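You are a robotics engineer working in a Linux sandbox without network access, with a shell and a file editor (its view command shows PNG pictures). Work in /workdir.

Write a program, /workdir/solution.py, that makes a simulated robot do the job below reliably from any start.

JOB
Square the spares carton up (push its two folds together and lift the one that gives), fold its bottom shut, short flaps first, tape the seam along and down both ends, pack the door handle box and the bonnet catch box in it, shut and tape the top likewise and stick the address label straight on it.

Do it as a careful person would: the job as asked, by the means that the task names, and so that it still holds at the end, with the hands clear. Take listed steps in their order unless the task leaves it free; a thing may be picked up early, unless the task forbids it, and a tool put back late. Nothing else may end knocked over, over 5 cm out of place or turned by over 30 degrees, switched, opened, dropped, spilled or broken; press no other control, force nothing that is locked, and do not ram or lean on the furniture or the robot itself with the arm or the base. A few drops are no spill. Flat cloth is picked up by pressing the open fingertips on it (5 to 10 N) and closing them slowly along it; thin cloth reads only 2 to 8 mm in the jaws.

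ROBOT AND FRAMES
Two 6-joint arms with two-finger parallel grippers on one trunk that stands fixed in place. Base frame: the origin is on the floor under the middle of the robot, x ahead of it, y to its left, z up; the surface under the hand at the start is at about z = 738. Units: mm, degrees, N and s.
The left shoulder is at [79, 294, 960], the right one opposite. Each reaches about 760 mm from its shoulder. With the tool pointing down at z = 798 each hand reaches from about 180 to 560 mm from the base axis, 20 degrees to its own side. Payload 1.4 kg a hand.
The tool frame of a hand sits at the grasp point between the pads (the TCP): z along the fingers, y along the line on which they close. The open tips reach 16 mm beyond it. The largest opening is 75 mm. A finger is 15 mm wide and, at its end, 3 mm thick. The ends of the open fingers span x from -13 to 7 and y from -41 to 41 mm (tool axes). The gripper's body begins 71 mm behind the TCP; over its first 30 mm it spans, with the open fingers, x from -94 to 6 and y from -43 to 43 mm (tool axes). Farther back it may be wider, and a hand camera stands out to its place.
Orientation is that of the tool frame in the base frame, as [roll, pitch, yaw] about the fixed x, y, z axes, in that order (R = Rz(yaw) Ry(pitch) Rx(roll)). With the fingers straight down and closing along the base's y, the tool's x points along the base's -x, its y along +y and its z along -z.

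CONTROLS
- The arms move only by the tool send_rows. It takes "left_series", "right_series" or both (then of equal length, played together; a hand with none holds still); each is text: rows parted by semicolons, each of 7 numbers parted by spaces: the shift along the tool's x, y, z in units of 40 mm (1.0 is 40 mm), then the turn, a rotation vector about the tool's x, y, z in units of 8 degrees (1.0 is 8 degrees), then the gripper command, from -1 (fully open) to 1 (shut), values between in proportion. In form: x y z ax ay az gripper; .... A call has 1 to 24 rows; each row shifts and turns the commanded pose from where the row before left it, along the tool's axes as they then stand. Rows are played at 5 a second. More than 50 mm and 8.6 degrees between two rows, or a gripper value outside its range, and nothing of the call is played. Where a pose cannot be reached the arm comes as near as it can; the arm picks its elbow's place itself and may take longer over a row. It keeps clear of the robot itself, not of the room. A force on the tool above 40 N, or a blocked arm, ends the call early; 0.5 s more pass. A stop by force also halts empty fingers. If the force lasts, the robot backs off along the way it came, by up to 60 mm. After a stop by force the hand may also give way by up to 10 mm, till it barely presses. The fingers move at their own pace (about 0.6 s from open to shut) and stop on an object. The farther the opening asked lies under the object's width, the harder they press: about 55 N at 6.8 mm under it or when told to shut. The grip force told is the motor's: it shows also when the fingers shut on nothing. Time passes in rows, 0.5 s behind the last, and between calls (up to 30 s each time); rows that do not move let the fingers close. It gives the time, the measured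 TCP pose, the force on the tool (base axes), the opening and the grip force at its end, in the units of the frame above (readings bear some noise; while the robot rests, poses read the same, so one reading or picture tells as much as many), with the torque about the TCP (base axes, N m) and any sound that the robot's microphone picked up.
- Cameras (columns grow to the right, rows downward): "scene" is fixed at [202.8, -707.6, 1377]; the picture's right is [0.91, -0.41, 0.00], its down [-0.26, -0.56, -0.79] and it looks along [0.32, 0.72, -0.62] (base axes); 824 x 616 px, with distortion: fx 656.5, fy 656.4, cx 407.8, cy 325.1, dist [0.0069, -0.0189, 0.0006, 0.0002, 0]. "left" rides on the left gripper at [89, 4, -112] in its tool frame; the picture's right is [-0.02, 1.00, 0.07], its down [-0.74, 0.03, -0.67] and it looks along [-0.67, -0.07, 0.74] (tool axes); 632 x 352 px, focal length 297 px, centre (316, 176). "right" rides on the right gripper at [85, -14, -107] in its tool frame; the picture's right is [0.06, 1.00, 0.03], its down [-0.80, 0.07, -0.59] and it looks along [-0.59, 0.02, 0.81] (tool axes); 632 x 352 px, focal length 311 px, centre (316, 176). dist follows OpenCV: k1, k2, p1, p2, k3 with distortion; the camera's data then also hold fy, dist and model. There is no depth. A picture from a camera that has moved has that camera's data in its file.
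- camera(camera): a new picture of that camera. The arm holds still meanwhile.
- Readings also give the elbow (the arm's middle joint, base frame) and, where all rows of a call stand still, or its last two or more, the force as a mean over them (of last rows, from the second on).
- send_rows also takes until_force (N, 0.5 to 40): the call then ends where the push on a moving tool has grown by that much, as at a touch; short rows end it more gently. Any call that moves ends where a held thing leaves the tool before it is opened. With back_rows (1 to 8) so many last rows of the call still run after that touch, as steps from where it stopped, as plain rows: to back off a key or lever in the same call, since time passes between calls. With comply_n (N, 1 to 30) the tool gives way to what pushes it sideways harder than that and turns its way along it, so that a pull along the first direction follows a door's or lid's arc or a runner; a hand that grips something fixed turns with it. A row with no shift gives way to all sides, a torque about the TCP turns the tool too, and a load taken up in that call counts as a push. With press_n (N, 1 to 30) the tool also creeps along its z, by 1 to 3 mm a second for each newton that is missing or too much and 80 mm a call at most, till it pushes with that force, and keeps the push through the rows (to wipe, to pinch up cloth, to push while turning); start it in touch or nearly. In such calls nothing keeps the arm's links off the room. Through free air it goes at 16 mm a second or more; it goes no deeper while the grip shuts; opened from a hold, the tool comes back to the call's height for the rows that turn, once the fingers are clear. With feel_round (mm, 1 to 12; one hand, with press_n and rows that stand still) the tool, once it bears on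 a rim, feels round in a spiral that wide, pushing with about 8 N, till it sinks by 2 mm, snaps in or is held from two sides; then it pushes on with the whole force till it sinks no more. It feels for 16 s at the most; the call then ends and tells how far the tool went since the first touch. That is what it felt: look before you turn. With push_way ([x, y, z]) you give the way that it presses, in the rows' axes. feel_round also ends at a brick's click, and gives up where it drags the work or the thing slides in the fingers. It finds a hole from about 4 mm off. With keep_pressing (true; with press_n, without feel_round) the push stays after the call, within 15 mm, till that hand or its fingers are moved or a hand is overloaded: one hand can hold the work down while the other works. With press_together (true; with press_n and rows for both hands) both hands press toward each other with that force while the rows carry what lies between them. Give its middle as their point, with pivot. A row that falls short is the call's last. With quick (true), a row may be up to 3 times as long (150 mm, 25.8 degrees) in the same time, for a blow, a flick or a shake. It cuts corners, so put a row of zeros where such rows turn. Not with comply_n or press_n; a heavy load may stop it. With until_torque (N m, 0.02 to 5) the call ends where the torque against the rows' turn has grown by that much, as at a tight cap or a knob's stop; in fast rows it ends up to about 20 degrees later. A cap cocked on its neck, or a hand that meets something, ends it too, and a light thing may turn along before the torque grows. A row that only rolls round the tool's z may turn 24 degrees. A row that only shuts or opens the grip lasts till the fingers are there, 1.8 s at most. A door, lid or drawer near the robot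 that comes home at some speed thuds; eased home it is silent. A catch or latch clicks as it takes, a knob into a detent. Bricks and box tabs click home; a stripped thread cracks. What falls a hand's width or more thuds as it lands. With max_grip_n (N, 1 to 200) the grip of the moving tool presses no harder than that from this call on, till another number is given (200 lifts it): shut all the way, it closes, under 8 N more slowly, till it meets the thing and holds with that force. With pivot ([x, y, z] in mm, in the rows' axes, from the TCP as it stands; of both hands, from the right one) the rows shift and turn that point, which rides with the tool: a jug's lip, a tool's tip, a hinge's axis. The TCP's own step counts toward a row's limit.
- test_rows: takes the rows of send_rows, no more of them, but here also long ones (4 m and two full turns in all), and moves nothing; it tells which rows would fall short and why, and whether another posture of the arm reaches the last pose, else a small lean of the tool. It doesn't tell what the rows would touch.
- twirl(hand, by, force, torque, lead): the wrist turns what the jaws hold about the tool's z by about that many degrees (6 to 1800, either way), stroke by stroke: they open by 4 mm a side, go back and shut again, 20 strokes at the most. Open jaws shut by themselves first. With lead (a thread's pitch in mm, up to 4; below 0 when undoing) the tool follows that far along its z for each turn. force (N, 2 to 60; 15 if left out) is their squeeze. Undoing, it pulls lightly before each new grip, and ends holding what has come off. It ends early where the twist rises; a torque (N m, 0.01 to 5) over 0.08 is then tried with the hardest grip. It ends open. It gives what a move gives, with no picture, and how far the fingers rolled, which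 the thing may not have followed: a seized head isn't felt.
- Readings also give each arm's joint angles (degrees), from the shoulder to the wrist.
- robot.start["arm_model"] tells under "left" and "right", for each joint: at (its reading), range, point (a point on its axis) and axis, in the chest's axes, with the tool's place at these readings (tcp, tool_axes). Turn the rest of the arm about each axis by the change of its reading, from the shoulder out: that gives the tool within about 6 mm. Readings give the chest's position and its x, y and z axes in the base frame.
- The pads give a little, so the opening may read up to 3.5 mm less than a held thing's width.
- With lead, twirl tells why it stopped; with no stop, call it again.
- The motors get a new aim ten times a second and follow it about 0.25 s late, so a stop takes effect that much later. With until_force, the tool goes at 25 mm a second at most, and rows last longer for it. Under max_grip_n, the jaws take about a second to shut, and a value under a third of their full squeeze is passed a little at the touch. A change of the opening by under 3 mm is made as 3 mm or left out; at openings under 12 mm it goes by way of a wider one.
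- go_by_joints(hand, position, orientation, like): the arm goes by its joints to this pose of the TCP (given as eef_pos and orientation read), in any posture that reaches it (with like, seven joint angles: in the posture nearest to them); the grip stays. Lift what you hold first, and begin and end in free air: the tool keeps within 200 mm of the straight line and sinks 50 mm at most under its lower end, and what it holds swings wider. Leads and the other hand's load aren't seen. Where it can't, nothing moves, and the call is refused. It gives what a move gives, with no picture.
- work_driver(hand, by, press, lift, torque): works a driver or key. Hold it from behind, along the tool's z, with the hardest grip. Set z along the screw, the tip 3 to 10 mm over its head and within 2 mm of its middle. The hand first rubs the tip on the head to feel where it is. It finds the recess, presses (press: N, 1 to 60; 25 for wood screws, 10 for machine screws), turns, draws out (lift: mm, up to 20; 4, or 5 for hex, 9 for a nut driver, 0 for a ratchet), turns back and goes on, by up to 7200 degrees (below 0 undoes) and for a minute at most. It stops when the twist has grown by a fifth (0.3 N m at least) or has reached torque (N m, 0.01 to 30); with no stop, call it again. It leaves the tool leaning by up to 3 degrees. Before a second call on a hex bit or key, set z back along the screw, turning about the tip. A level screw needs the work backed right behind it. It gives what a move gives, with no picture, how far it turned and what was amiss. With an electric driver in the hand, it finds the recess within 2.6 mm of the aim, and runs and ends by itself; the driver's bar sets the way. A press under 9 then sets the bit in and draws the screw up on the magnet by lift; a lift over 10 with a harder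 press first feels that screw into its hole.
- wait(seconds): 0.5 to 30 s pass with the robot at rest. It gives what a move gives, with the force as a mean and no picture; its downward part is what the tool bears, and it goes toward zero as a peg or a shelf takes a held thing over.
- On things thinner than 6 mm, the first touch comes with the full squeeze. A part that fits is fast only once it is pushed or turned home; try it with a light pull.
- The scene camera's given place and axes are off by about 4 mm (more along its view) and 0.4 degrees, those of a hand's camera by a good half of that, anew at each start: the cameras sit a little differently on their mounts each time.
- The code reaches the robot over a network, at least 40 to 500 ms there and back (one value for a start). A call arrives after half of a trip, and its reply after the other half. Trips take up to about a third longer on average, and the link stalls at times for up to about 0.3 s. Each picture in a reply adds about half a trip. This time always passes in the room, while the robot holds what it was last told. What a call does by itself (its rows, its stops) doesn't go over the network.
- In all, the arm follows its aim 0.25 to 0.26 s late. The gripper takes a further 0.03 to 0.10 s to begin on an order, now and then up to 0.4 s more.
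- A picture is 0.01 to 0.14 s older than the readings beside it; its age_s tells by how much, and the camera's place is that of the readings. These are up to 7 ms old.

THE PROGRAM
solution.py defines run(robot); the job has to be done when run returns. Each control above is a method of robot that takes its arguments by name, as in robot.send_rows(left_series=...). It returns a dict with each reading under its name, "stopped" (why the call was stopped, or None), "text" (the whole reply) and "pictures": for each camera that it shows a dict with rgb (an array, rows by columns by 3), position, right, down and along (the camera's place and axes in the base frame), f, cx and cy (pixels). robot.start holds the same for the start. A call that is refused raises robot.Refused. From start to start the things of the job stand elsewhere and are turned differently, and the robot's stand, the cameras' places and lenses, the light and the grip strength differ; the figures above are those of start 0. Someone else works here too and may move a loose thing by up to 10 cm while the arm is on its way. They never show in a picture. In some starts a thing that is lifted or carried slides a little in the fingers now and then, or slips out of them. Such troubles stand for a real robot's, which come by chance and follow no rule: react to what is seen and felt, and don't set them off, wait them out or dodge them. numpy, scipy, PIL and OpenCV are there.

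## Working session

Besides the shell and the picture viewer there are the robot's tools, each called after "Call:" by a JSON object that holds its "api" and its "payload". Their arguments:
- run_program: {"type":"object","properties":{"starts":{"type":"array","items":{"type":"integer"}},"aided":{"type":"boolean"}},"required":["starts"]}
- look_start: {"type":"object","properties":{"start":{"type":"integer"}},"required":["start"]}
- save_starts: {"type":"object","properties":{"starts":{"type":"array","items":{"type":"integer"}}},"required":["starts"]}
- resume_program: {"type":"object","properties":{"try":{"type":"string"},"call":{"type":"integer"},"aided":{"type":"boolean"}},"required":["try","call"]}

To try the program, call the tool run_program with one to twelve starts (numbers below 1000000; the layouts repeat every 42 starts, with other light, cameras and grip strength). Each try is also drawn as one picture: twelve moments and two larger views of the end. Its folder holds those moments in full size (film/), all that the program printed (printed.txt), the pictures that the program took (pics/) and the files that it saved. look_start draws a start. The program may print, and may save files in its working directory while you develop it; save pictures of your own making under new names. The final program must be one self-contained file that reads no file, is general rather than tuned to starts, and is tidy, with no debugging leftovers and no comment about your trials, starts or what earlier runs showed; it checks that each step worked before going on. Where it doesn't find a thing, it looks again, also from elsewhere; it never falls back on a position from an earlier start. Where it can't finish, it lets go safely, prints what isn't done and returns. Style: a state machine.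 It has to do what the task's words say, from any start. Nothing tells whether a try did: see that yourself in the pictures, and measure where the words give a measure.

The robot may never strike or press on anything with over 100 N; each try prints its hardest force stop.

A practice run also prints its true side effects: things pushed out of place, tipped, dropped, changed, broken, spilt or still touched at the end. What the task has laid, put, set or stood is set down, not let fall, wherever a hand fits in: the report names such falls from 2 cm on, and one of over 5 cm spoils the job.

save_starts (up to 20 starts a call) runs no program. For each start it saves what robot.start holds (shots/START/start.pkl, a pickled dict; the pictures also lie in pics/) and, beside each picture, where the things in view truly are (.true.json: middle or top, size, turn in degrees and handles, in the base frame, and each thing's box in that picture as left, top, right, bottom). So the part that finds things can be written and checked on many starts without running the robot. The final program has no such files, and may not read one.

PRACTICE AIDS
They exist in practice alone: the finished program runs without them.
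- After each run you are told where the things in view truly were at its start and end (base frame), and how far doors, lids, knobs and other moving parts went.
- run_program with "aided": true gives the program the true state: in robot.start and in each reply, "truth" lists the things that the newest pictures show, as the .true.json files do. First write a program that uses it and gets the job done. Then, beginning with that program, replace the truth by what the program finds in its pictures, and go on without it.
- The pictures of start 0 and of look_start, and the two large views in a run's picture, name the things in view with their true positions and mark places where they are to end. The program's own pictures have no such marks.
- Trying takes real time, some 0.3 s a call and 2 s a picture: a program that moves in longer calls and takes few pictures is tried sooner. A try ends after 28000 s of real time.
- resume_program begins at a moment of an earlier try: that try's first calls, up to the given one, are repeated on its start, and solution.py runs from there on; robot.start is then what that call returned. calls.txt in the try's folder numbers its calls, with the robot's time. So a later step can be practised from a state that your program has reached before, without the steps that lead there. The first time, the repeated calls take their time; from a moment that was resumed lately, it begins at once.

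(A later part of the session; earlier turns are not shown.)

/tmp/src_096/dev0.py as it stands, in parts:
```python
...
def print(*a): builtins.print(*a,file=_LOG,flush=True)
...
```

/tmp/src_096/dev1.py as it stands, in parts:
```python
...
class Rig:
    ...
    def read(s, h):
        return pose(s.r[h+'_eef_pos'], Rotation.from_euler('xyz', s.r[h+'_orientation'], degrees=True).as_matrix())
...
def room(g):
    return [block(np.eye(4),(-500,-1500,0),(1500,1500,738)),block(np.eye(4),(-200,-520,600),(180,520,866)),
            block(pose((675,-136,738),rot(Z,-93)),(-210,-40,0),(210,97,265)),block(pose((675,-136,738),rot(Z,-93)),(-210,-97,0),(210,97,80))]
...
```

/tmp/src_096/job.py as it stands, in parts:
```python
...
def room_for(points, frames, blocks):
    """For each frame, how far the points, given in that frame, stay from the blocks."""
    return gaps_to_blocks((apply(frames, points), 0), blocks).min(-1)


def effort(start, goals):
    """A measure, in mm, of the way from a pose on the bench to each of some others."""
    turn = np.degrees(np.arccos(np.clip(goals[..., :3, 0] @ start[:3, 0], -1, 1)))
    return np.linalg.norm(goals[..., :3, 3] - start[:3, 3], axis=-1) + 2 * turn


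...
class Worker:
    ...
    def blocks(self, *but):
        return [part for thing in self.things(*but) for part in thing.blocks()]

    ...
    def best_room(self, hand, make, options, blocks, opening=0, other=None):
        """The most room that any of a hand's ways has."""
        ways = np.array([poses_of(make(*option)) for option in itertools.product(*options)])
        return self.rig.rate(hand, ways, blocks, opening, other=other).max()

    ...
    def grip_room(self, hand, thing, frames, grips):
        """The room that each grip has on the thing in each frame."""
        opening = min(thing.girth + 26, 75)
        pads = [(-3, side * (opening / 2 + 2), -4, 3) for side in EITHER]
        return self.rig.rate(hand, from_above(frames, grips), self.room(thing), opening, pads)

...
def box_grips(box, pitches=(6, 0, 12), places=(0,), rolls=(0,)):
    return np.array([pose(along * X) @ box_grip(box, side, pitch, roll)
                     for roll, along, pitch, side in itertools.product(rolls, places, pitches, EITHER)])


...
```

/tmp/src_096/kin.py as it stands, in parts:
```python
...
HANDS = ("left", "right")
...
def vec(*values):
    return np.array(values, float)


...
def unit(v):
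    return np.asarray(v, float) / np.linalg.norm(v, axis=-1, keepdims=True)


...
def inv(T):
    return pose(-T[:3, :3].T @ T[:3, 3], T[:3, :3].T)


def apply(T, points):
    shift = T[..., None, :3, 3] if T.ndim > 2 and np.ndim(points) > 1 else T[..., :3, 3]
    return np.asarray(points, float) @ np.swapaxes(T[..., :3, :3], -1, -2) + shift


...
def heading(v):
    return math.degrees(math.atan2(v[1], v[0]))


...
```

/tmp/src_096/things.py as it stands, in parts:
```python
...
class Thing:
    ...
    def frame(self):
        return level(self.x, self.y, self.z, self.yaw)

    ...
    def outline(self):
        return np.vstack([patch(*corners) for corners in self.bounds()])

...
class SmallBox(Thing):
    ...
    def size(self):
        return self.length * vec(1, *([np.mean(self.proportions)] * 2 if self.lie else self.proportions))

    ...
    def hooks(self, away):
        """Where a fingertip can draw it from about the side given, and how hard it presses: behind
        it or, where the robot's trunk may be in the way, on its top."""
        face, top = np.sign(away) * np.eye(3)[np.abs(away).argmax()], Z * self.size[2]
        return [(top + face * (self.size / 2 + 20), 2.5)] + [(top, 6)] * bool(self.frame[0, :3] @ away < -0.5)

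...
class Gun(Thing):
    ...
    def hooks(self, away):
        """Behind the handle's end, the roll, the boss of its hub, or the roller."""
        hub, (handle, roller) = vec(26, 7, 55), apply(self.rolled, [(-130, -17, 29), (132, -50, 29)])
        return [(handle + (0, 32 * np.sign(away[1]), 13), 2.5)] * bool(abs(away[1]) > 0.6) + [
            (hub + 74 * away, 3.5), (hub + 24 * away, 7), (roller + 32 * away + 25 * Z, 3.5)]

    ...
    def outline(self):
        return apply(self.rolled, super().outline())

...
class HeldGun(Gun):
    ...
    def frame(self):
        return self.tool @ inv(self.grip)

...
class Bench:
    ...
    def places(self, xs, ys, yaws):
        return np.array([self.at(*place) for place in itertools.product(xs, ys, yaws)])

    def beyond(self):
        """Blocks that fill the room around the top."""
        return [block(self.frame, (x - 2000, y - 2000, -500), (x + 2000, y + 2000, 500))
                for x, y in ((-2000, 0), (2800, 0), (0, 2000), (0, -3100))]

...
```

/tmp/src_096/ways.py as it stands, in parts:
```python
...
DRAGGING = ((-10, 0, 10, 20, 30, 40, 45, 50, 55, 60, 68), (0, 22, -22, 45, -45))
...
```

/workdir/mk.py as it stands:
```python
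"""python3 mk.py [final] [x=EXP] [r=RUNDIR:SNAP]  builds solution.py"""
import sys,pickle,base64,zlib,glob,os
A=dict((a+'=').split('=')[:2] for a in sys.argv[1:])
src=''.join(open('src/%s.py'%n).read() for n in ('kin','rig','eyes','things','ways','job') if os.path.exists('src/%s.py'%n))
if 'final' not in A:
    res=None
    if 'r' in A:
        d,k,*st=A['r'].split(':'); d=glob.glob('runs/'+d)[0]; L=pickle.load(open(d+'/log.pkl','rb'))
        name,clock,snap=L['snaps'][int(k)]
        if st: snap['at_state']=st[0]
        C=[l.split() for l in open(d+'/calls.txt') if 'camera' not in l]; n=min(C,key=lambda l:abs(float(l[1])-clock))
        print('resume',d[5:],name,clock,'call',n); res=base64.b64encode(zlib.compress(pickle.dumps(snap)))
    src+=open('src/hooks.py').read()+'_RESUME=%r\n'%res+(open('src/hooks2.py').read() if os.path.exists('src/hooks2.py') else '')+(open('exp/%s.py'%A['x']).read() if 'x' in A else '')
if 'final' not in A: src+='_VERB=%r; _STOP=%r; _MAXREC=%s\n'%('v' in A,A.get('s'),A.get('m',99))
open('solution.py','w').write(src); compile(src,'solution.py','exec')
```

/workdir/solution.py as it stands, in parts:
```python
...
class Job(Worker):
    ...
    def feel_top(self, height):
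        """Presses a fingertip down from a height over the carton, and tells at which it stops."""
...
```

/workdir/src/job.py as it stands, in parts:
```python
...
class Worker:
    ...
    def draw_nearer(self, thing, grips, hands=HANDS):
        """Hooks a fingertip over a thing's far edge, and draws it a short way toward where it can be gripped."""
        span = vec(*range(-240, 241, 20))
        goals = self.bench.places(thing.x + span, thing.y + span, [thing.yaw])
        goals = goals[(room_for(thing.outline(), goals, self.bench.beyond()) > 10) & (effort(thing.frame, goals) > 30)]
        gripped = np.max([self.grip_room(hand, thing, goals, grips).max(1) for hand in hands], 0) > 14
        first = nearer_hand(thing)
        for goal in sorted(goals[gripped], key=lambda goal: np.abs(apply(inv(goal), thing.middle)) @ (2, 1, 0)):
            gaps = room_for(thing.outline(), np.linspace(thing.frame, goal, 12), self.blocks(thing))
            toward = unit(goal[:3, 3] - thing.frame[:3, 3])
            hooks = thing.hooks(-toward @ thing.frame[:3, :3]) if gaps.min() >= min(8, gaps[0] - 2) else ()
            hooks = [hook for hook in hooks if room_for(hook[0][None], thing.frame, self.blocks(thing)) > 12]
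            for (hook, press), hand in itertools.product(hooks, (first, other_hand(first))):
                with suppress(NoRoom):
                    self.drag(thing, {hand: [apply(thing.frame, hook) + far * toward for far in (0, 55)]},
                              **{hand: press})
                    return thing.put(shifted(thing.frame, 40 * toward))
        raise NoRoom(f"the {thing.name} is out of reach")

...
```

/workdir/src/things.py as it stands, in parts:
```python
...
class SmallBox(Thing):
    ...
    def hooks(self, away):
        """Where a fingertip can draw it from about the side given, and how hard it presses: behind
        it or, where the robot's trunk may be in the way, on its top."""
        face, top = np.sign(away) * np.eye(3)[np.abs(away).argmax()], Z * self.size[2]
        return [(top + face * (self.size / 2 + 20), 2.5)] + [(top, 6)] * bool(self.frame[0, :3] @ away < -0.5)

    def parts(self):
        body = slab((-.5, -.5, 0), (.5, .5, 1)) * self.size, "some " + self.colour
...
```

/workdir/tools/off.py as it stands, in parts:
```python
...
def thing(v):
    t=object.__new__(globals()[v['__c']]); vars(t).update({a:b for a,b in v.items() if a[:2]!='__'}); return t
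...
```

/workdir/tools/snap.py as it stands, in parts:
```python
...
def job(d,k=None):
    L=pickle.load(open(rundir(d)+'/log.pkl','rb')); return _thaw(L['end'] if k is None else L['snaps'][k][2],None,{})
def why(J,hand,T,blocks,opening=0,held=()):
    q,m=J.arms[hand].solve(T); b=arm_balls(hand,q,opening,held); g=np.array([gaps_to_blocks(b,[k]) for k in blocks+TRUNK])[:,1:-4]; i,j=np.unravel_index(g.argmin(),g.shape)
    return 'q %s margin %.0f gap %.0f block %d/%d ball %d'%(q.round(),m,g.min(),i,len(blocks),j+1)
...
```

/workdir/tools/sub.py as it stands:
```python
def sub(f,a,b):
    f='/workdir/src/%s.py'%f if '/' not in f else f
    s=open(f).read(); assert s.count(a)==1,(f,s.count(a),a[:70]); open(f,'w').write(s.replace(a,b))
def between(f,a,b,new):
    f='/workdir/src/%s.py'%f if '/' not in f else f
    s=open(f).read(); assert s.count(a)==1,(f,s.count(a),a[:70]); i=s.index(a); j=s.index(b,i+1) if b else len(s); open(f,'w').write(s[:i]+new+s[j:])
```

```bash
cd /workdir && cat > /tmp/t2.py <<'E'
exec(open('/workdir/tools/snap.py').read())
for k in (22,24):
    J=job('096_start402',k); box=J.waiting[0]
    print(k,box.x,box.y,box.yaw,box.size,'feeder',J.feeder.x,J.feeder.y,J.feeder.yaw)
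    print('bench',J.bench.frame[:3,3],heading(J.bench.frame[:3,0]))
    for b in J.room(box): print('  blk',b[0][:3,3] if hasattr(b[0],'shape') and b[0].shape==(4,4) else b[0],b[1:])
    grips = box_grips(box, (0, 8, 15, 22, 30, 45), (0, 18, -18), (0, 12, -12))
    for h in HANDS:
        r=J.grip_room(h,box,box.frame,grips); i=r.argmax(); print(h,r.max(),i,why(J,h,box.frame@grips[i],J.room(box),min(box.girth+26,75)))
E
python3 /tmp/t2.py; sed -n '/^class Bench/,/^class /p' src/things.py | head -80; sed -n '/^class Feeder/,/^class Gun/p' src/things.py; grep -n "def dragging_way" -A22 src/ways.py; grep -n "^DRAGGING" src/ways.py
```

```text
22 563.3961727849589 254.71461142617153 -30.407054234998586 [78.6 48.  35.1] feeder 544.9542113011532 138.967500533107 -94.96475067615387
bench [211.8 373.4 731. ] -3.0000000000000004
  blk [500.7  -0.9 381.4] (array([1000., 1500.,  350.]),)
  blk [ 696.1  443.2 1131. ] (array([ 420.,  105., 1100.]),)
  blk [1058.5 -572.2 1131. ] (array([ 105., 1100., 1100.]),)
  blk [ 407.3 -332.6  871.2] (array([72.5,  1.7, 38.2]),)
  blk [ 407.3 -332.6  786.3] (array([75. ,  1.7, 46.7]),)
  blk [ 396.2 -294.2  737.9] (array([72.5,  1.7, 38.2]),)
  blk [ 455.  -207.9  875.1] (array([102.5,   1.7,  38.2]),)
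  blk [ 455.  -207.9  786.3] (array([105. ,   1.7,  50.6]),)
  blk [ 416.2 -217.6  734. ] (array([102.5,   1.7,  38.2]),)
  blk [ 355.3 -125.6  871.2] (array([72.5,  1.7, 38.2]),)
  blk [ 355.3 -125.6  786.3] (array([75. ,  1.7, 46.7]),)
  blk [ 366.4 -164.   737.9] (array([72.5,  1.7, 38.2]),)
  blk [ 307.6 -250.4  875.1] (array([102.5,   1.7,  38.2]),)
  blk [ 307.6 -250.4  786.3] (array([105. ,   1.7,  50.6]),)
  blk [ 346.3 -240.6  734. ] (array([102.5,   1.7,  38.2]),)
  blk [ 389.  -623.2  754.8] (array([77., 11., 22.]),)
  blk [ 451.5 -537.9  761.8] (array([56., 55., 29.]),)
  blk [ 539.9 -499.6  761.8] (array([36. , 41.5, 29. ]),)
  blk [545.  139.  768.8] (array([60. , 59. , 37.5]),)
  blk [503.6 142.6 768.8] (array([38. , 41.5, 37.5]),)
  blk [773.5 -99.3 862.7] (array([215. , 155. ,  12.5]),)
  blk [ 794.9 -104.6  752.3] (array([215.,  90.,  20.]),)
left 2.899439312945674 28 q [-4. 57. 71. 39. -7. 25.] margin 46 gap 3 block 1/22 ball 19
right -155.22976040543597 46 q [ 54.  89.  14.  60. -44.  83.] margin -151 gap -18 block 19/22 ball 25
24 519.3314989552345 288.64158978896216 -54.51862778288215 [78.6 48.  35.1] feeder 544.9542113011532 138.967500533107 -94.96475067615387
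bench [211.8 373.4 731. ] -3.0000000000000004
  blk [500.7  -0.9 381.4] (array([1000., 1500.,  350.]),)
  blk [ 696.1  443.2 1131. ] (array([ 420.,  105., 1100.]),)
  blk [1058.5 -572.2 1131. ] (array([ 105., 1100., 1100.]),)
  blk [ 407.3 -332.6  871.2] (array([72.5,  1.7, 38.2]),)
  blk [ 407.3 -332.6  786.3] (array([75. ,  1.7, 46.7]),)
  blk [ 396.2 -294.2  737.9] (array([72.5,  1.7, 38.2]),)
  blk [ 455.  -207.9  875.1] (array([102.5,   1.7,  38.2]),)
  blk [ 455.  -207.9  786.3] (array([105. ,   1.7,  50.6]),)
  blk [ 416.2 -217.6  734. ] (array([102.5,   1.7,  38.2]),)
  blk [ 355.3 -125.6  871.2] (array([72.5,  1.7, 38.2]),)
  blk [ 355.3 -125.6  786.3] (array([75. ,  1.7, 46.7]),)
  blk [ 366.4 -164.   737.9] (array([72.5,  1.7, 38.2]),)
  blk [ 307.6 -250.4  875.1] (array([102.5,   1.7,  38.2]),)
  blk [ 307.6 -250.4  786.3] (array([105. ,   1.7,  50.6]),)
  blk [ 346.3 -240.6  734. ] (array([102.5,   1.7,  38.2]),)
  blk [ 389.  -623.2  754.8] (array([77., 11., 22.]),)
  blk [ 451.5 -537.9  761.8] (array([56., 55., 29.]),)
  blk [ 539.9 -499.6  761.8] (array([36. , 41.5, 29. ]),)
  blk [545.  139.  768.8] (array([60. , 59. , 37.5]),)
  blk [503.6 142.6 768.8] (array([38. , 41.5, 37.5]),)
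  blk [773.5 -99.3 862.7] (array([215. , 155. ,  12.5]),)
  blk [ 794.9 -104.6  752.3] (array([215.,  90.,  20.]),)
left -5.125813482316701 27 q [   3.   51.   83.   51.    7. -123.] margin -5 gap -50 block 1/22 ball 20
right -139.15711948277362 59 q [ 44.  89.  14.  57.  42. -78.] margin -135 gap -18 block 19/22 ball 24
class Bench:
    """The bench of 1100 by 800 mm. Its frame lies at the front corner by the side wall, with x
    toward the back wall."""

    def __init__(self, views, z):
        self.plane = vec(0, 0, z)
        grid = np.moveaxis(np.mgrid[-1400:1400:4.0, -1400:1400:4.0, z:z + 0.5][..., 0], 0, -1)
        total, count = 0, 1
        for view in views:
            seen = cv2.erode(view.sample(view.free, grid), np.ones((3, 3)))[..., None] > 0.99
            shade = view.sample(np.log(view.rgb.mean(2) + 18), grid)
            total, count = total + seen * np.dstack(np.gradient(shade)), count + seen
        best = -np.inf
        for yaw in range(-65, 30):
            turn = cv2.getRotationMatrix2D((350, 350), -yaw, 1)
            inward, sideways = np.moveaxis(
                cv2.warpAffine(total / count, turn, (700, 700)) @ rot(Z, yaw)[:2, :2], -1, 0)
            front, back = [np.cumsum(np.clip((sign * inward - 2 * abs(sideways)) / 0.1, 0, 1), 1)
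                           for sign in (1, -1)]
            side = np.cumsum(np.clip((abs(sideways) - 2 * abs(inward)) / 0.05, 0, 1), 0)
            front, back, side = [cv2.dilate(edge, np.ones((3, 3))) + edge for edge in (
                front[:, 275:] - front[:, :-275], back[:, 275:] - back[:, :-275],
                side[200:] - side[:-200])]
            score = front[:-200] + back[200:] + side[:, 275:] + side[:, :-275]
            if score.max() > best:
                best, (i, j) = score.max(), np.unravel_index(score.argmax(), score.shape)
                self.frame = level(*rot(Z, yaw) @ grid[i, j + 275], yaw)

    def level_with(self, things):
        """Lays the top through the feet of some things."""
        feet = np.array([thing.frame[:3, 3] for thing in things])
        spread = feet - feet.mean(0)
        slope = np.linalg.solve(spread[:, :2].T @ spread[:, :2] + 150 ** 2 * np.eye(2),
                                spread[:, :2].T @ spread[:, 2])
        self.plane = np.r_[slope, feet.mean(0) @ np.r_[-slope, 1]]

    def at(self, x, y, yaw=0):
        return level(x, y, self.plane @ (x, y, 1), yaw)

    def places(self, xs, ys, yaws):
        return np.array([self.at(*place) for place in itertools.product(xs, ys, yaws)])

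    def beyond(self):
        """Blocks that fill the room around the top."""
        return [block(self.frame, (x - 2000, y - 2000, -500), (x + 2000, y + 2000, 500))
                for x, y in ((-2000, 0), (2800, 0), (0, 2000), (0, -3100))]

    def blocks(self):
        top = pose(Z * self.plane[2], axes(np.r_[-self.plane[:2], 1], X))
        return [block(top, (-500, -1500, -700), (1500, 1500, 0)),
                block(self.frame, (60, -10, -700), (900, 200, 1500)),
                block(self.frame, (790, -2000, -700), (1000, 200, 1500))]
class Feeder(Thing):
    """The feeder with the label, whose free end points along -y."""

    name, size, sure = "address label", (120, 118, 75), 0.35
    label_end, loaded = vec(0, -83, 75), True

    def blocks(self):
        return super().blocks() + [block(self.frame, (-38, -83, 0), (38, 0, 75))] * self.loaded

    def parts(self):
        return [(slab((-59, -51, 0), (59, 58, 73)), "dark"),
                (slab((-38, -83, 75), (38, 31, 75)), "pale")]

    def shows_label(self, view):
        """Whether a picture shows the label on the feeder's dark top."""
        spots = apply(self.frame, [[(x, y, 75) for x in range(-28, 29, 8)] for y in range(-42, 23, 8)])
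        return view.sample(view.shows("pale"), spots).mean() > 30


class Label(Thing):
    """The address label where it lies on the carton."""

    name = "label"

    def parts(self):
        return [(slab((-65, -42, 0), (65, 42, 0)), "card"), (slab((-57, -38, 0), (57, 38, 0)), "no card")]


class Leaflet(Thing):
    """A printed board that leans back; it is found from the places of spots on it."""

    name, size = "leaflet", (420, 193, 265)
    board = pose((0, -96, 0), rot(X, 60))

    def __init__(self, spots, bench):
        super().__init__()
        heights = spots[:, 2] - np.c_[spots[:, :2], np.ones(len(spots))] @ bench.plane
        raised = (heights > 25) & (heights < 280) & (gaps_to_blocks((spots, 15), bench.beyond()) > 0)
        spots, heights, most = spots[raised], heights[raised], 0
        for yaw in range(-180, 0):
            along, depth, _ = (spots @ rot(Z, yaw)).T
            depth = depth - heights * cos(60) / sin(60) + 96
            agree = np.abs(depth - depth[:, None]) < 6
            if agree.sum(1).max(initial=0) > most:
                on = agree[agree.sum(1).argmax()]
                middle = np.percentile(along[on], (1, 99)).mean() + 6, depth[on].mean(), 0
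                self.put(bench.at(*(rot(Z, yaw) @ middle)[:2], yaw))
                most = on.sum()
        if most < 30:
            raise Trouble("the leaflet was not found")

    def parts(self):
        return [(apply(self.board, slab((-210, 0, 0), (210, 305, 0))), "pale")]

    def blocks(self):
        return [block(self.frame @ self.board, (-215, 0, -20), (215, 310, 5)),
                block(self.frame, (-215, -80, 0), (215, 100, 40))]


class Gun(Thing):
25:def dragging_way(hand, points, press, pitch, roll):
26-    """Presses the fingertips on the first point, draws them along the others and lifts them."""
27-    def at(point, up=0, push=NO_PUSH):
28-        return tip_at(point + Z * up, reaching(hand, points[0], pitch, roll)), press * push
29-
30-    drawn = [at(b, 0, 0.45 * unit(b - a + 1e-6) - Z) for a, b in itertools.pairwise(points)]
31-    return [at(points[0], 35), at(points[0]), at(points[0], 0, -Z), *drawn, at(points[-1]), at(points[-1], 35)]
32-
33-
34-def dragging_cost(hand, pitch, roll):
35-    """The tips are to bear with their pads, for the fingers' backs are slippery."""
36-    return abs(pitch - 10) / 4 + abs(roll) * (1 / 9 + pitch ** 2 / 4000)
37-
38-
39-DRAGGING = ((-10, 0, 10, 20, 30, 40, 45, 50, 55, 60, 68), (0, 22, -22, 45, -45))
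40-
41-
42-def squaring_way(carton, hand, side, tilt, twist):
43-    """The left fingertips stand on the bench as a stop. The right ones push the carton against
44-    them, and lead its right fold up and over."""
45-    flat, out = carton.skew < 20, OUTWARD[hand] * X
46-    base = carton.frame @ pose(-(75 * cos(carton.skew) + 10) * X)
47-    turn = rot(Z, -90 * OUTWARD[hand]) @ stance(side, tilt, twist=twist)
39:DRAGGING = ((-10, 0, 10, 20, 30, 40, 45, 50, 55, 60, 68), (0, 22, -22, 45, -45))
```

```bash
cd /workdir && cat > /tmp/t2.py <<'E'
exec(open('/workdir/tools/snap.py').read())
for k in (22,24):
    J=job('096_start402',k); thing=box=J.waiting[0]; self=J
    grips = box_grips(box, (0, 8, 15, 22, 30, 45), (0, 18, -18), (0, 12, -12))
    span = vec(*range(-240, 241, 20))
    goals = self.bench.places(thing.x + span, thing.y + span, [thing.yaw])
    goals = goals[(room_for(thing.outline(), goals, self.bench.beyond()) > 10) & (effort(thing.frame, goals) > 30)]
    gripped = np.max([self.grip_room(hand, thing, goals, grips).max(1) for hand in HANDS], 0) > 14
    n=0
    for goal in sorted(goals[gripped], key=lambda goal: np.abs(apply(inv(goal), thing.middle)) @ (2, 1, 0)):
        gaps = room_for(thing.outline(), np.linspace(thing.frame, goal, 12), self.blocks(thing))
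        toward = unit(goal[:3, 3] - thing.frame[:3, 3])
        if gaps.min() < min(8, gaps[0] - 2): continue
        out=[]
        for hook,press in thing.hooks(-toward @ thing.frame[:3, :3])+[(Z*box.size[2],6)]:
            tr=[apply(thing.frame, hook) + far * toward for far in (0, 55)]
            out.append((hook.round().tolist(),round(float(room_for(hook[None], thing.frame, self.blocks(thing)))),round(J.best_room('left',partial(dragging_way,'left',tr,press),DRAGGING,J.room(thing)))))
        print(goal[:2,3].round(),round(heading(toward)),gaps.min().round(),out); n+=1
        if n>22: break
    print()
E
python3 /tmp/t2.py; sed -n 105,136p src/job.py; grep -n "def reaching" -A14 src/ways.py; grep -n "def choose" -A28 src/rig.py
```

```text
[663. 215.] -22 10.0 [([-59.0, 0.0, 35.0], 82, 17), ([0.0, 0.0, 35.0], 57, 28), ([0.0, 0.0, 35.0], 57, 28)]
[443. 255.] 180 11.0 [([59.0, 0.0, 35.0], 32, 22), ([0.0, 0.0, 35.0], 57, 31)]
[683. 235.] -9 17.0 [([-59.0, 0.0, 35.0], 82, 17), ([0.0, 0.0, 35.0], 57, 31), ([0.0, 0.0, 35.0], 57, 31)]
[683. 215.] -18 13.0 [([-59.0, 0.0, 35.0], 82, 17), ([0.0, 0.0, 35.0], 57, 29), ([0.0, 0.0, 35.0], 57, 29)]
[423. 255.] 180 11.0 [([59.0, 0.0, 35.0], 32, 22), ([0.0, 0.0, 35.0], 57, 31)]
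[423. 275.] 172 18.0 [([59.0, 0.0, 35.0], 32, 24), ([0.0, 0.0, 35.0], 57, 31)]
[703. 215.] -16 13.0 [([-59.0, 0.0, 35.0], 82, 17), ([0.0, 0.0, 35.0], 57, 31), ([0.0, 0.0, 35.0], 57, 31)]
[703. 195.] -23 10.0 [([-59.0, 0.0, 35.0], 82, 17), ([0.0, 0.0, 35.0], 57, 27), ([0.0, 0.0, 35.0], 57, 27)]
[403. 255.] 180 11.0 [([59.0, 0.0, 35.0], 32, 22), ([0.0, 0.0, 35.0], 57, 31)]
[403. 275.] 173 18.0 [([59.0, 0.0, 35.0], 32, 24), ([0.0, 0.0, 35.0], 57, 31)]
[403. 295.] 166 18.0 [([59.0, 0.0, 35.0], 32, 19), ([0.0, 0.0, 35.0], 57, 31)]
[723. 215.] -14 14.0 [([-59.0, 0.0, 35.0], 82, 17), ([0.0, 0.0, 35.0], 57, 31), ([0.0, 0.0, 35.0], 57, 31)]
[723. 195.] -21 11.0 [([-59.0, 0.0, 35.0], 82, 17), ([0.0, 0.0, 35.0], 57, 29), ([0.0, 0.0, 35.0], 57, 29)]
[383. 255.] 180 11.0 [([59.0, 0.0, 35.0], 32, 22), ([0.0, 0.0, 35.0], 57, 31)]
[383. 275.] 174 18.0 [([59.0, 0.0, 35.0], 32, 24), ([0.0, 0.0, 35.0], 57, 31)]
[383. 295.] 167 18.0 [([59.0, 0.0, 35.0], 32, 21), ([0.0, 0.0, 35.0], 57, 31)]
[363. 255.] 180 10.0 [([59.0, 0.0, 35.0], 32, 22), ([0.0, 0.0, 35.0], 57, 31)]
[363. 275.] 174 18.0 [([59.0, 0.0, 35.0], 32, 24), ([0.0, 0.0, 35.0], 57, 31)]
[363. 295.] 169 18.0 [([59.0, 0.0, 35.0], 32, 22), ([0.0, 0.0, 35.0], 57, 31)]
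[343. 255.] 180 11.0 [([59.0, 0.0, 35.0], 32, 22), ([0.0, 0.0, 35.0], 57, 31)]
[343. 275.] 175 18.0 [([59.0, 0.0, 35.0], 32, 24), ([0.0, 0.0, 35.0], 57, 31)]
[343. 295.] 170 18.0 [([59.0, 0.0, 35.0], 32, 23), ([0.0, 0.0, 35.0], 57, 31)]
[323. 255.] 180 11.0 [([59.0, 0.0, 35.0], 32, 22), ([0.0, 0.0, 35.0], 57, 31)]

[419. 229.] -149 18.0 [([0.0, 44.0, 35.0], 115, -9), ([0.0, 0.0, 35.0], 87, 13)]
[399. 209.] -146 16.0 [([0.0, 44.0, 35.0], 115, -9), ([0.0, 0.0, 35.0], 87, 13)]
[379. 189.] -144 13.0 [([0.0, 44.0, 35.0], 115, -9), ([0.0, 0.0, 35.0], 87, 13)]
[399. 229.] -153 21.0 [([0.0, 44.0, 35.0], 115, -9), ([0.0, 0.0, 35.0], 87, 13)]
[379. 209.] -150 18.0 [([0.0, 44.0, 35.0], 115, -9), ([0.0, 0.0, 35.0], 87, 13)]
[359. 169.] -143 12.0 [([0.0, 44.0, 35.0], 115, -9), ([0.0, 0.0, 35.0], 87, 13)]
[359. 189.] -148 17.0 [([0.0, 44.0, 35.0], 115, -9), ([0.0, 0.0, 35.0], 87, 13)]
[379. 229.] -157 24.0 [([0.0, 44.0, 35.0], 115, -9), ([0.0, 0.0, 35.0], 87, 13)]
[339. 169.] -146 16.0 [([0.0, 44.0, 35.0], 115, -9), ([0.0, 0.0, 35.0], 87, 13)]
[359. 209.] -153 21.0 [([0.0, 44.0, 35.0], 115, -9), ([0.0, 0.0, 35.0], 87, 13)]
[379. 249.] -164 29.0 [([0.0, 44.0, 35.0], 115, -9), ([0.0, 0.0, 35.0], 87, 13)]
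[339. 149.] -142 10.0 [([0.0, 44.0, 35.0], 115, -9), ([0.0, 0.0, 35.0], 87, 13)]
[319. 149.] -145 14.0 [([0.0, 44.0, 35.0], 115, -9), ([0.0, 0.0, 35.0], 87, 13)]
[339. 189.] -151 20.0 [([0.0, 44.0, 35.0], 115, -9), ([0.0, 0.0, 35.0], 87, 13)]
[359. 229.] -159 26.0 [([0.0, 44.0, 35.0], 115, -9), ([0.0, 0.0, 35.0], 87, 13)]
[319. 169.] -149 18.0 [([0.0, 44.0, 35.0], 115, -9), ([0.0, 0.0, 35.0], 87, 13)]
[339. 209.] -156 24.0 [([0.0, 44.0, 35.0], 115, -9), ([0.0, 0.0, 35.0], 87, 13)]
[359. 249.] -166 31.0 [([0.0, 44.0, 35.0], 115, -9), ([0.0, 0.0, 35.0], 87, 13)]
[299. 129.] -144 13.0 [([0.0, 44.0, 35.0], 115, -9), ([0.0, 0.0, 35.0], 87, 13)]
[319. 129.] -141 9.0 [([0.0, 44.0, 35.0], 115, -9), ([0.0, 0.0, 35.0], 87, 13)]
[299. 149.] -148 16.0 [([0.0, 44.0, 35.0], 115, -9), ([0.0, 0.0, 35.0], 87, 13)]
[319. 189.] -153 21.0 [([0.0, 44.0, 35.0], 115, -9), ([0.0, 0.0, 35.0], 87, 13)]
[339. 229.] -162 28.0 [([0.0, 44.0, 35.0], 115, -9), ([0.0, 0.0, 35.0], 87, 13)]

        return self.rig.travel(hand, goal, self.room())

    def plan(self, hand, make, options, but=(), **demands):
        """The best of a hand's ways; the things named in but may be touched."""
        return make(*self.rig.choose(hand, make, options, self.room(*but), **demands))

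    def best_room(self, hand, make, options, blocks, opening=0, other=None):
        """The most room that any of a hand's ways has."""
        ways = np.array([poses_of(make(*option)) for option in itertools.product(*options)])
        return self.rig.rate(hand, ways, blocks, opening, other=other).max()

    def plan_both(self, make, options, cost, thing=None, hands=HANDS):
        """The best ways of the hands at the carton or another thing."""
        ways, other = {}, None
        for hand in hands:
            ways[hand] = self.plan(hand, partial(make, hand), options, [thing or self.carton],
                                   cost=partial(cost, hand), other=other)
            other = shunned(arm_balls(hand, joints_for(hand, poses_of(ways[hand]))[0], 0))
        return ways

    def begin(self, ways, **openings):
        self.rig.jaws(**dict.fromkeys(ways, 0) | openings)
        for hand in set(HANDS) - set(ways):
            if not self.arms[hand].busy:
                self.rest(hand)
        for hand, way in ways.items():
            self.travel(hand, way[0])
        for hand, way in ways.items():
            if apart(self.arms[hand].aim, poses_of(way)[0])[0] > 1:
                self.rig.travel(hand, way[0], self.room())

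    def along(self, ways, first, last, step=8):
20:def reaching(hand, point, pitch, roll):
21-    """A hand over a point, its fingers pitched away from its shoulder."""
22-    return rot(Z, heading(point - BASE[hand])) @ rot(Y, -pitch) @ TOOL_DOWN @ rot(Z, roll)
23-
24-
25-def dragging_way(hand, points, press, pitch, roll):
26-    """Presses the fingertips on the first point, draws them along the others and lifts them."""
27-    def at(point, up=0, push=NO_PUSH):
28-        return tip_at(point + Z * up, reaching(hand, points[0], pitch, roll)), press * push
29-
30-    drawn = [at(b, 0, 0.45 * unit(b - a + 1e-6) - Z) for a, b in itertools.pairwise(points)]
31-    return [at(points[0], 35), at(points[0]), at(points[0], 0, -Z), *drawn, at(points[-1]), at(points[-1], 35)]
32-
33-
34-def dragging_cost(hand, pitch, roll):
307:    def choose(self, hand, make, options, blocks, cost=lambda *option: 0, ample=10, **carried):
308-        """Of all combinations of options, the one for which make gives the best way."""
309-        options = list(itertools.product(*options))
310-        room = self.rate(hand, np.array([poses_of(make(*o)) for o in options]), blocks, **carried)
311-        merit = 4 * np.minimum(room, ample) + 20 * np.minimum(room, 2) - [cost(*o) for o in options]
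312-        if room[merit.argmax()] < -3:
313-            raise NoRoom(f"the {hand} hand has no room for that")
314-        return options[merit.argmax()]
315-
316-    def swing(self, hand, postures):
317-        """Takes an arm straight by its joints through some postures."""
318-        def line(a, b):
319-            return {hand: lambda t: (a + t * (b - a), NO_PUSH)}
320-
321-        arm = self.arms[hand]
322-        arm.trim = np.zeros(6)
323-        legs = [line(a, b) for a, b in itertools.pairwise([arm.joints, *postures])]
324-        self.play(self.rows_along(legs, *((25, 6) if arm.thing else (40, 8))))
325-
326-    def travel(self, hand, goal, blocks, berth=12):
327-        """Takes a hand through free air, by way of up to two other postures."""
328-        arm, other = self.arms[hand], self.arms[other_hand(hand)].balls()
329-        start, (end, margin) = arm.joints, arm.solve(with_push(goal)[0])
330-        if margin < -3 or gap_between(arm.sweeps([goal]), other) < 5:
331-            raise NoRoom(f"the {hand} hand cannot reach that pose")
332-
333-        def gap(q):
334-            return self.clearance(hand, q, blocks, max(arm.width, arm.opening), arm.held, other)
335-
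```

```bash
cd /workdir && ls -d runs/09[34]*; for d in runs/09[34]*339*; do grep -E "see (door|bonnet)|^[0-9]+ " $d/out.txt | head -20; done
```

```text
runs/093_start339
0 pack t1133 cpu0
  see bonnet #1 (190 248 89) err [ 0 -5  0] -0.8  0.36
1 arrange t1139 cpu1
  see bonnet #5 (190 249 90) err [ 0 -3  0] -0.7  0.36
  see bonnet #6 (248 246 88) err [ 1 -6  0] -0.5  0.33
  see bonnet #7 (246 249 87) err [-1 -3  0] -1.0  0.41
2 pack t1259 cpu32
  see bonnet #8 (240 182 81) err [ 0 -2  0] -0.4  0.34
  see bonnet #9 (239 182 81) err [-1 -2  0] -0.5  0.44
3 check_pack t1305 cpu33
  see bonnet #12 (356 -259 -79) err [  3 -17   3] -0.5  0.27
4 fold_short t1323 cpu40
```

```bash
cd /workdir && cat > /tmp/e.py <<'E'
exec(open('/workdir/tools/sub.py').read())
sub('things','''        """Where a fingertip can draw it from about the side given, and how hard it presses: behind
        it or, where the robot's trunk may be in the way, on its top."""
        face, top = np.sign(away) * np.eye(3)[np.abs(away).argmax()], Z * self.size[2]
        return [(top + face * (self.size / 2 + 20), 2.5)] + [(top, 6)] * bool(self.frame[0, :3] @ away < -0.5)
''','''        """Where a fingertip can draw it from about the side given, and how hard it presses: behind
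        it or on its top. Behind an end is the worse choice, for the box swerves."""
        face, top = np.sign(away) * np.eye(3)[np.abs(away).argmax()], Z * self.size[2]
        hooks = [(top + face * (self.size / 2 + 20), 2.5), (top, 6)]
        return hooks[::-1] if face[0] else hooks
''')
sub('job','''        """Hooks a fingertip over a thing's far edge, and draws it a short way toward where it can be gripped."""
        span''','''        """Draws a thing by a fingertip a short way toward where it can be gripped."""
        def cost(goal):
            return np.abs(apply(inv(goal), thing.middle)) @ (2, 1, 0) + 2 * max(goal[0, 3] - 580, 0)

        span''')
sub('job','key=lambda goal: np.abs(apply(inv(goal), thing.middle)) @ (2, 1, 0)):','key=cost):')
E
python3 /tmp/e.py; python3 mk.py m=20 s=fold_short r=096_start402:21
```

```text
resume 096_start402 pack 1497.0 call ['681', '1497.0', 's', 'wait']
```

Call:
{"api": "resume_program", "payload": {"try": "096_start402", "call": 681, "aided": true}}

```text
start 402: the program ran to its end; ended at 1682 s after 81 calls; force stops 0; side effects: none; picture: runs/097_start402/film.png
truly, at the start (base frame, mm): door handle box middle [381.0, 267.0, 754.0], turned 107.0 degrees; spares carton inside top [418.0, -65.0, 815.0], turned -151.0 degrees; bonnet catch box middle [560.0, 260.0, 755.0], turned -30.0 degrees; address label middle [518.0, 147.0, 812.0], turned -94.0 degrees; spares carton back bottom flap middle [265.0, -98.0, 748.0], turned to 0.0 degrees (shut 90.0, open 0.0); spares carton back wall middle [308.0, -176.0, 748.0], turned to 178.0 degrees (shut 90.0, open 0.0); spares carton right bottom flap middle [241.0, -116.0, 741.0], turned to -0.0 degrees (shut 90.0, open 0.0); spares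 carton right wall middle [282.0, -191.0, 741.0], turned to 2.0 degrees (shut 90.0, open 0.0); spares carton front bottom flap middle [397.0, -26.0, 739.0], turned to 0.0 degrees (shut 90.0, open 0.0); spares carton back top flap middle [351.0, -254.0, 748.0], turned to 0.0 degrees (shut 90.0, open 0.0); spares carton left bottom flap middle [425.0, -15.0, 745.0], turned to 0.0 degrees (shut 90.0, open 0.0); spares carton left wall middle [466.0, -90.0, 745.0], turned to 2.0 degrees (shut 90.0, open 0.0); spares carton right top flap middle [323.0, -265.0, 741.0], turned to -0.0 degrees (shut 90.0, open 0.0); spares carton front top flap middle [482.0, -182.0, 739.0], turned to 0.0 degrees (shut 90.0, open 0.0); spares carton left top flap middle [507.0, -164.0, 745.0], turned to 0.0 degrees (shut 90.0, open 0.0); label feeder middle [544.0, 145.0, 774.0], turned -94.0 degrees
truly, at the end (base frame, mm): spares carton middle [453.0, -206.0, 789.0], turned -76.0 degrees; door handle box middle [424.0, -230.0, 762.0], turned -78.0 degrees; spares carton inside top [378.0, -225.0, 745.0], turned -76.0 degrees; bonnet catch box middle [356.0, -246.0, 761.0], turned 103.0 degrees; address label middle [518.0, 147.0, 812.0], turned -94.0 degrees; spares carton back top flap middle [306.0, -250.0, 878.0], turned to 0.7 degrees (shut 90.0, open 0.0); spares carton left top flap middle [352.0, -124.0, 874.0], turned to -0.3 degrees (shut 90.0, open 0.0); spares carton right top flap middle [406.0, -331.0, 874.0], turned to 0.7 degrees (shut 90.0, open 0.0); spares carton front top flap middle [455.0, -205.0, 878.0], turned to -4.1 degrees (shut 90.0, open 0.0); spares carton back wall middle [305.0, -250.0, 789.0], turned to 92.5 degrees (shut 90.0, open 0.0); spares carton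 left wall middle [352.0, -124.0, 789.0], turned to 87.5 degrees (shut 90.0, open 0.0); spares carton right wall middle [406.0, -331.0, 789.0], turned to 87.5 degrees (shut 90.0, open 0.0); spares carton back bottom flap middle [342.0, -241.0, 739.0], turned to 90.2 degrees (shut 90.0, open 0.0); spares carton left bottom flap middle [363.0, -161.0, 743.0], turned to 89.9 degrees (shut 90.0, open 0.0); spares carton right bottom flap middle [395.0, -295.0, 743.0], turned to 89.9 degrees (shut 90.0, open 0.0); spares carton front bottom flap middle [416.0, -215.0, 739.0], turned to 90.2 degrees (shut 90.0, open 0.0)
truly, parts that move: spares carton back bottom flap turns from 90 (shut) to 0 (open) degrees: 0 at the start, -20.5 to 90.3 on the way, 90.2 at the end; spares carton back wall turns from 90 (shut) to 0 (open) degrees: 178 at the start, 45 to 178 on the way, 92.5 at the end; spares carton right bottom flap turns from 90 (shut) to 0 (open) degrees: -0 at the start, -0 to 144.4 on the way, 89.9 at the end; spares carton right wall turns from 90 (shut) to 0 (open) degrees: 2 at the start, 2 to 135 on the way, 87.5 at the end; spares carton front bottom flap turns from 90 (shut) to 0 (open) degrees: 0 at the start, -14.8 to 90.3 on the way, 90.2 at the end; spares carton back top flap turns from 90 (shut) to 0 (open) degrees: 0 at the start, -0.9 to 0.9 on the way, 0.7 at the end; spares carton left bottom flap turns from 90 (shut) to 0 (open) degrees: 0 at the start, -15.3 to 149.4 on the way, 89.9 at the end; spares carton left wall turns from 90 (shut) to 0 (open) degrees: 2 at the start, 2 to 135 on the way, 87.5 at the end
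```

```bash
cd /workdir && cat runs/097_start402/out.txt; for d in runs/096_start{382,386,390,393,394,395,402}; do grep -B3 -A3 -m1 "felt 183" $d/out.txt | cut -c1-110; done | head -70; sed -n 655,690p src/job.py; sed -n 848,892p src/job.py
```

```text
0 pack t1498 cpu1
  see bonnet #1 (564 255 -31) err [ 1 -2  0] -0.3  0.46
1 arrange t1508 cpu1
  see bonnet #2 (563 255 -31) err [ 1 -2  0] -1.1  0.46
  see bonnet #3 (511 256 -31) err [ 1 -4  0] -0.3  0.45
  see bonnet #4 (458 257 -31) err [ 1 -4  0] -1.5  0.45
  see bonnet #5 (458 257 -31) err [ 2 -4  0] -1.9  0.41
2 pack t1602 cpu14
  see bonnet #6 (357 121 -19) err [ 1 -3  0] -0.1  0.48
  see bonnet #7 (356 122 -19) err [-1 -2  0] 0.4  0.48
3 check_pack t1658 cpu16
  see carton #10 (380 -232 -76) err [ 1 -3  3] -0.4 skew 92/92 rblf 3/1 0/-4 0/-0 0/1 0.65
  see bonnet #10 (354 -250 103) err [-2 -2  6] 0.2 tilt 3 0.38
4 fold_short t1681 cpu24
Not done: fold the top; tape the top; stick the label on straight; put the tape gun back
peak MB 224
  see carton #104 (400 -144 -55) err [0 0 0] -0.6 skew 88/87 rblf 96/90 87/90 90/90 102/90 0.90
14 check_turn t1304 cpu161
  see carton #107 (439 -126 -58) err [-38 -30 -24] 0.3 skew 88/87 rblf 21/90 6/90 0/90 3/90 0.94
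  felt 183 -> 169
  felt 160 -> 167
  see carton #110 (478 -98 -60) err [-1 -1  0] -1.3 skew 92/87 rblf 0/nan 0/90 0/nan 0/90 0.98
15 stand_up t1370 cpu167
  see carton #87 (400 -87 -56) err [-1  0  1] -0.9 skew 87/88 rblf 105/90 108/90 114/90 105/90 0.95
12 check_turn t916 cpu100
  see carton #90 (436 -67 -62) err [-40 -24 -24] -0.4 skew 90/88 rblf 12/90 0/90 6/90 0/90 0.90
  felt 183 -> 165
  felt 160 -> 165
  see carton #93 (477 -46 -61) err [ 0 -1  0] 0.1 skew 93/88 rblf 0/90 0/90 0/nan 0/90 0.97
13 stand_up t972 cpu109
  see carton #93 (386 -85 -55) err [0 1 0] -0.9 skew 88/87 rblf 114/90 111/90 111/90 84/90 0.97
13 check_turn t964 cpu92
  see carton #96 (426 -66 -55) err [-33 -23 -24] 4.6 skew 86/87 rblf 18/90 3/90 3/90 0/90 0.92
  felt 183 -> 167
  felt 160 -> 165
  see carton #99 (459 -45 -60) err [ 0 -2  0] -0.9 skew 93/87 rblf 0/nan 0/90 0/90 0/90 0.98
14 stand_up t1019 cpu98
  see carton #113 (384 -105 -56) err [ 0 -2  1] -0.8 skew 88/88 rblf 93/90 96/90 93/90 99/90 0.94
16 check_turn t1155 cpu132
  see carton #116 (417 -85 -61) err [-38 -28 -23] -1.2 skew 91/87 rblf 21/90 -3/90 6/90 0/90 0.94
  felt 183 -> 165
  felt 160 -> 164
  see carton #119 (455 -59 -61) err [ 0 -2  1] -1.0 skew 93/87 rblf 0/90 0/nan 0/nan 0/90 0.98
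17 stand_up t1209 cpu138
  see carton #93 (400 -85 -56) err [0 1 1] -1.0 skew 87/88 rblf 105/90 105/90 102/90 108/90 0.93
13 check_turn t1039 cpu101
  see carton #96 (434 -62 -59) err [-37 -23 -23] -0.2 skew 91/87 rblf 18/90 6/90 6/90 0/90 0.94
  felt 183 -> 165
  felt 160 -> 165
  see carton #99 (470 -39 -60) err [-2  0  1] -0.7 skew 93/87 rblf 0/nan 0/90 0/nan 0/90 0.98
14 stand_up t1098 cpu107
  see carton #107 (400 -86 -56) err [-2  0  0] -1.2 skew 89/88 rblf 114/90 96/90 96/90 99/90 0.88
17 check_turn t1088 cpu165
  see carton #110 (441 -72 -53) err [-32 -28 -24] 0.8 skew 88/88 rblf 21/90 6/90 3/90 0/90 0.77
  felt 183 -> 164
  felt 160 -> 164
  see carton #113 (471 -45 -55) err [-3 -1 -1] -1.3 skew 92/88 rblf 0/nan 0/nan 0/nan 0/90 0.91
18 stand_up t1147 cpu176
  see carton #101 (401 -84 -57) err [ 1 -2  1] -1.1 skew 88/88 rblf 108/90 102/90 96/90 105/90 0.90
14 check_turn t1193 cpu118
  see carton #104 (437 -64 -61) err [-38 -26 -24] -1.4 skew 88/88 rblf 21/90 6/90 6/90 0/90 0.96
  felt 183 -> 164
  felt 160 -> 163
  see carton #107 (475 -40 -61) err [ 0 -3  0] -1.1 skew 92/88 rblf 0/nan 0/nan 0/nan 0/90 0.96
15 stand_up t1257 cpu124
        self.done.add("square the carton")
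        return "stand_up"

    def stand_up(self):
        """Stands the lying carton up, with the end that faces the robot uppermost."""
        def room(frame):
            with self.carton_at(frame):
                return self.best_room("left", partial(standing_way, carton, goal), STANDING, self.room(carton), 40)

        carton, rig, goal = self.carton, self.rig, self.stand_for("short")
        if room(carton.frame) < -1:
            frames = self.bench.places(range(360, 500, 20), range(-260, 21, 30), (-100, -90, -80))
            frames = frames[(room_for(patch((-115, -130), (115, 130)), frames, self.blocks(carton)) > 10)
                            & (effort(carton.frame, frames) > 25)]
            self.slide(first_good([*sorted(frames, key=partial(effort, carton.frame)), carton.frame], room, 12))
        ways = {"left": self.plan("left", partial(standing_way, carton, goal), STANDING, [carton],
                                  cost=lambda side, lean, turn: (abs(lean + 35) + turn) / 3, opening=40)}
        self.begin(ways, left=60)
        self.along(ways, 1, 2, 12)
        self.arms["left"].opening = 20
        self.along(ways, 2, 3)
        rig.jaws(left=0)
        if not 1 < self.arms["left"].width < 9:
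            raise Trouble("the flap is not in the jaws")
        self.along(ways, 3, -2, 12)
        carton.lying = False
        carton.put(goal)
        rig.jaws(left=60)
        self.along(ways, -2, None, 12)
        if carton.lower:
            return "check_turn"
        self.locate_either_way()
        if carton.lying:
            raise Trouble("the carton does not stand")
        return "fold_short"

            raise Trouble("the tape does not cover the seam")
        return "make_way" if self.packed else "turn"

    def turn(self):
        """Turns the carton over on to its taped bottom."""
        carton = self.carton
        self.slide(self.stand_for("turn"))
        aside = min(10 + 11 * self.visits["turn", 0], 54)
        ways = self.plan_both(partial(turning_way, carton, aside), CLAMPING, clamping_cost)
        self.begin(ways)
        self.along(ways, 1, 8)
        self.rig.wait(2)
        self.along(ways, 8, None)
        carton.put(carton.frame @ pose(30 * Y))
        return "check_turn"

    def feel_top(self, height):
        """Presses a fingertip down from a height over the carton, and tells at which it stops."""
        make = partial(dragging_way, "left", [apply(self.carton.frame, vec(0, 22, height))], 6)
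        ways = {"left": self.plan("left", make, DRAGGING, [self.carton],
                                  cost=lambda pitch, roll: abs(pitch - 10) + abs(roll))}
        self.begin(ways)
        self.rig.settle("left")
        self.along(ways, 1, 3)
        sunk = self.arms["left"].lag[2]
        self.along(ways, 3, None)
        return height - sunk

    def check_turn(self):
        """Feels which way up the carton has come down, for its outline is much the same each way."""
        carton = self.carton
        carton.lying = False
        carton.set_flaps(upper=0.0, lower=90)
        self.locate(carton)
        if self.feel_top(183) > 175:
            carton.set_flaps(upper=90.0, lower=0)
            self.locate(carton)
            return "turn"
        if self.feel_top(160) > 147:
            carton.lying = True
            carton.put(carton.frame @ pose(45 * Y))
            self.locate(carton)
            return "stand_up"
        return "pack"
```

```bash
cd /workdir && cat > /tmp/e.py <<'E'
exec(open('/workdir/tools/sub.py').read())
sub('job','self.feel_top(183) > 175','self.feel_top(183) > 177')
sub('job','self.feel_top(160) > 147','self.feel_top(160) > 153')
E
python3 /tmp/e.py; python3 mk.py final; python3 tools/lint.py; wc solution.py; md5sum solution.py; cp solution.py final_098.py.txt; rm -rf /tmp/src_098; cp -r src /tmp/src_098; grep -nE "truth|open\(|pickle|start[0-9]|print\(" solution.py; python3 -c "
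print([(n,n%42) for n in range(403,432)])"
```

```text
once: []
unused in dragging_cost {'hand'}
unused in clamping_cost {'hand'}
lines>110: 19 prints: ['print(f"{state}: {trouble}")', 'print("Not done: " + "; ".join(undone) if undone else "The carton is packed, taped and labelled.")'] []
  2933  16354 137416 solution.py
d0c2e84b88f0382d4dd321c77dc10cbc  solution.py
2922:                print(f"{state}: {trouble}")
2926:        print("Not done: " + "; ".join(undone) if undone else "The carton is packed, taped and labelled.")
[(403, 25), (404, 26), (405, 27), (406, 28), (407, 29), (408, 30), (409, 31), (410, 32), (411, 33), (412, 34), (413, 35), (414, 36), (415, 37), (416, 38), (417, 39), (418, 40), (419, 41), (420, 0), (421, 1), (422, 2), (423, 3), (424, 4), (425, 5), (426, 6), (427, 7), (428, 8), (429, 9), (430, 10), (431, 11)]
```

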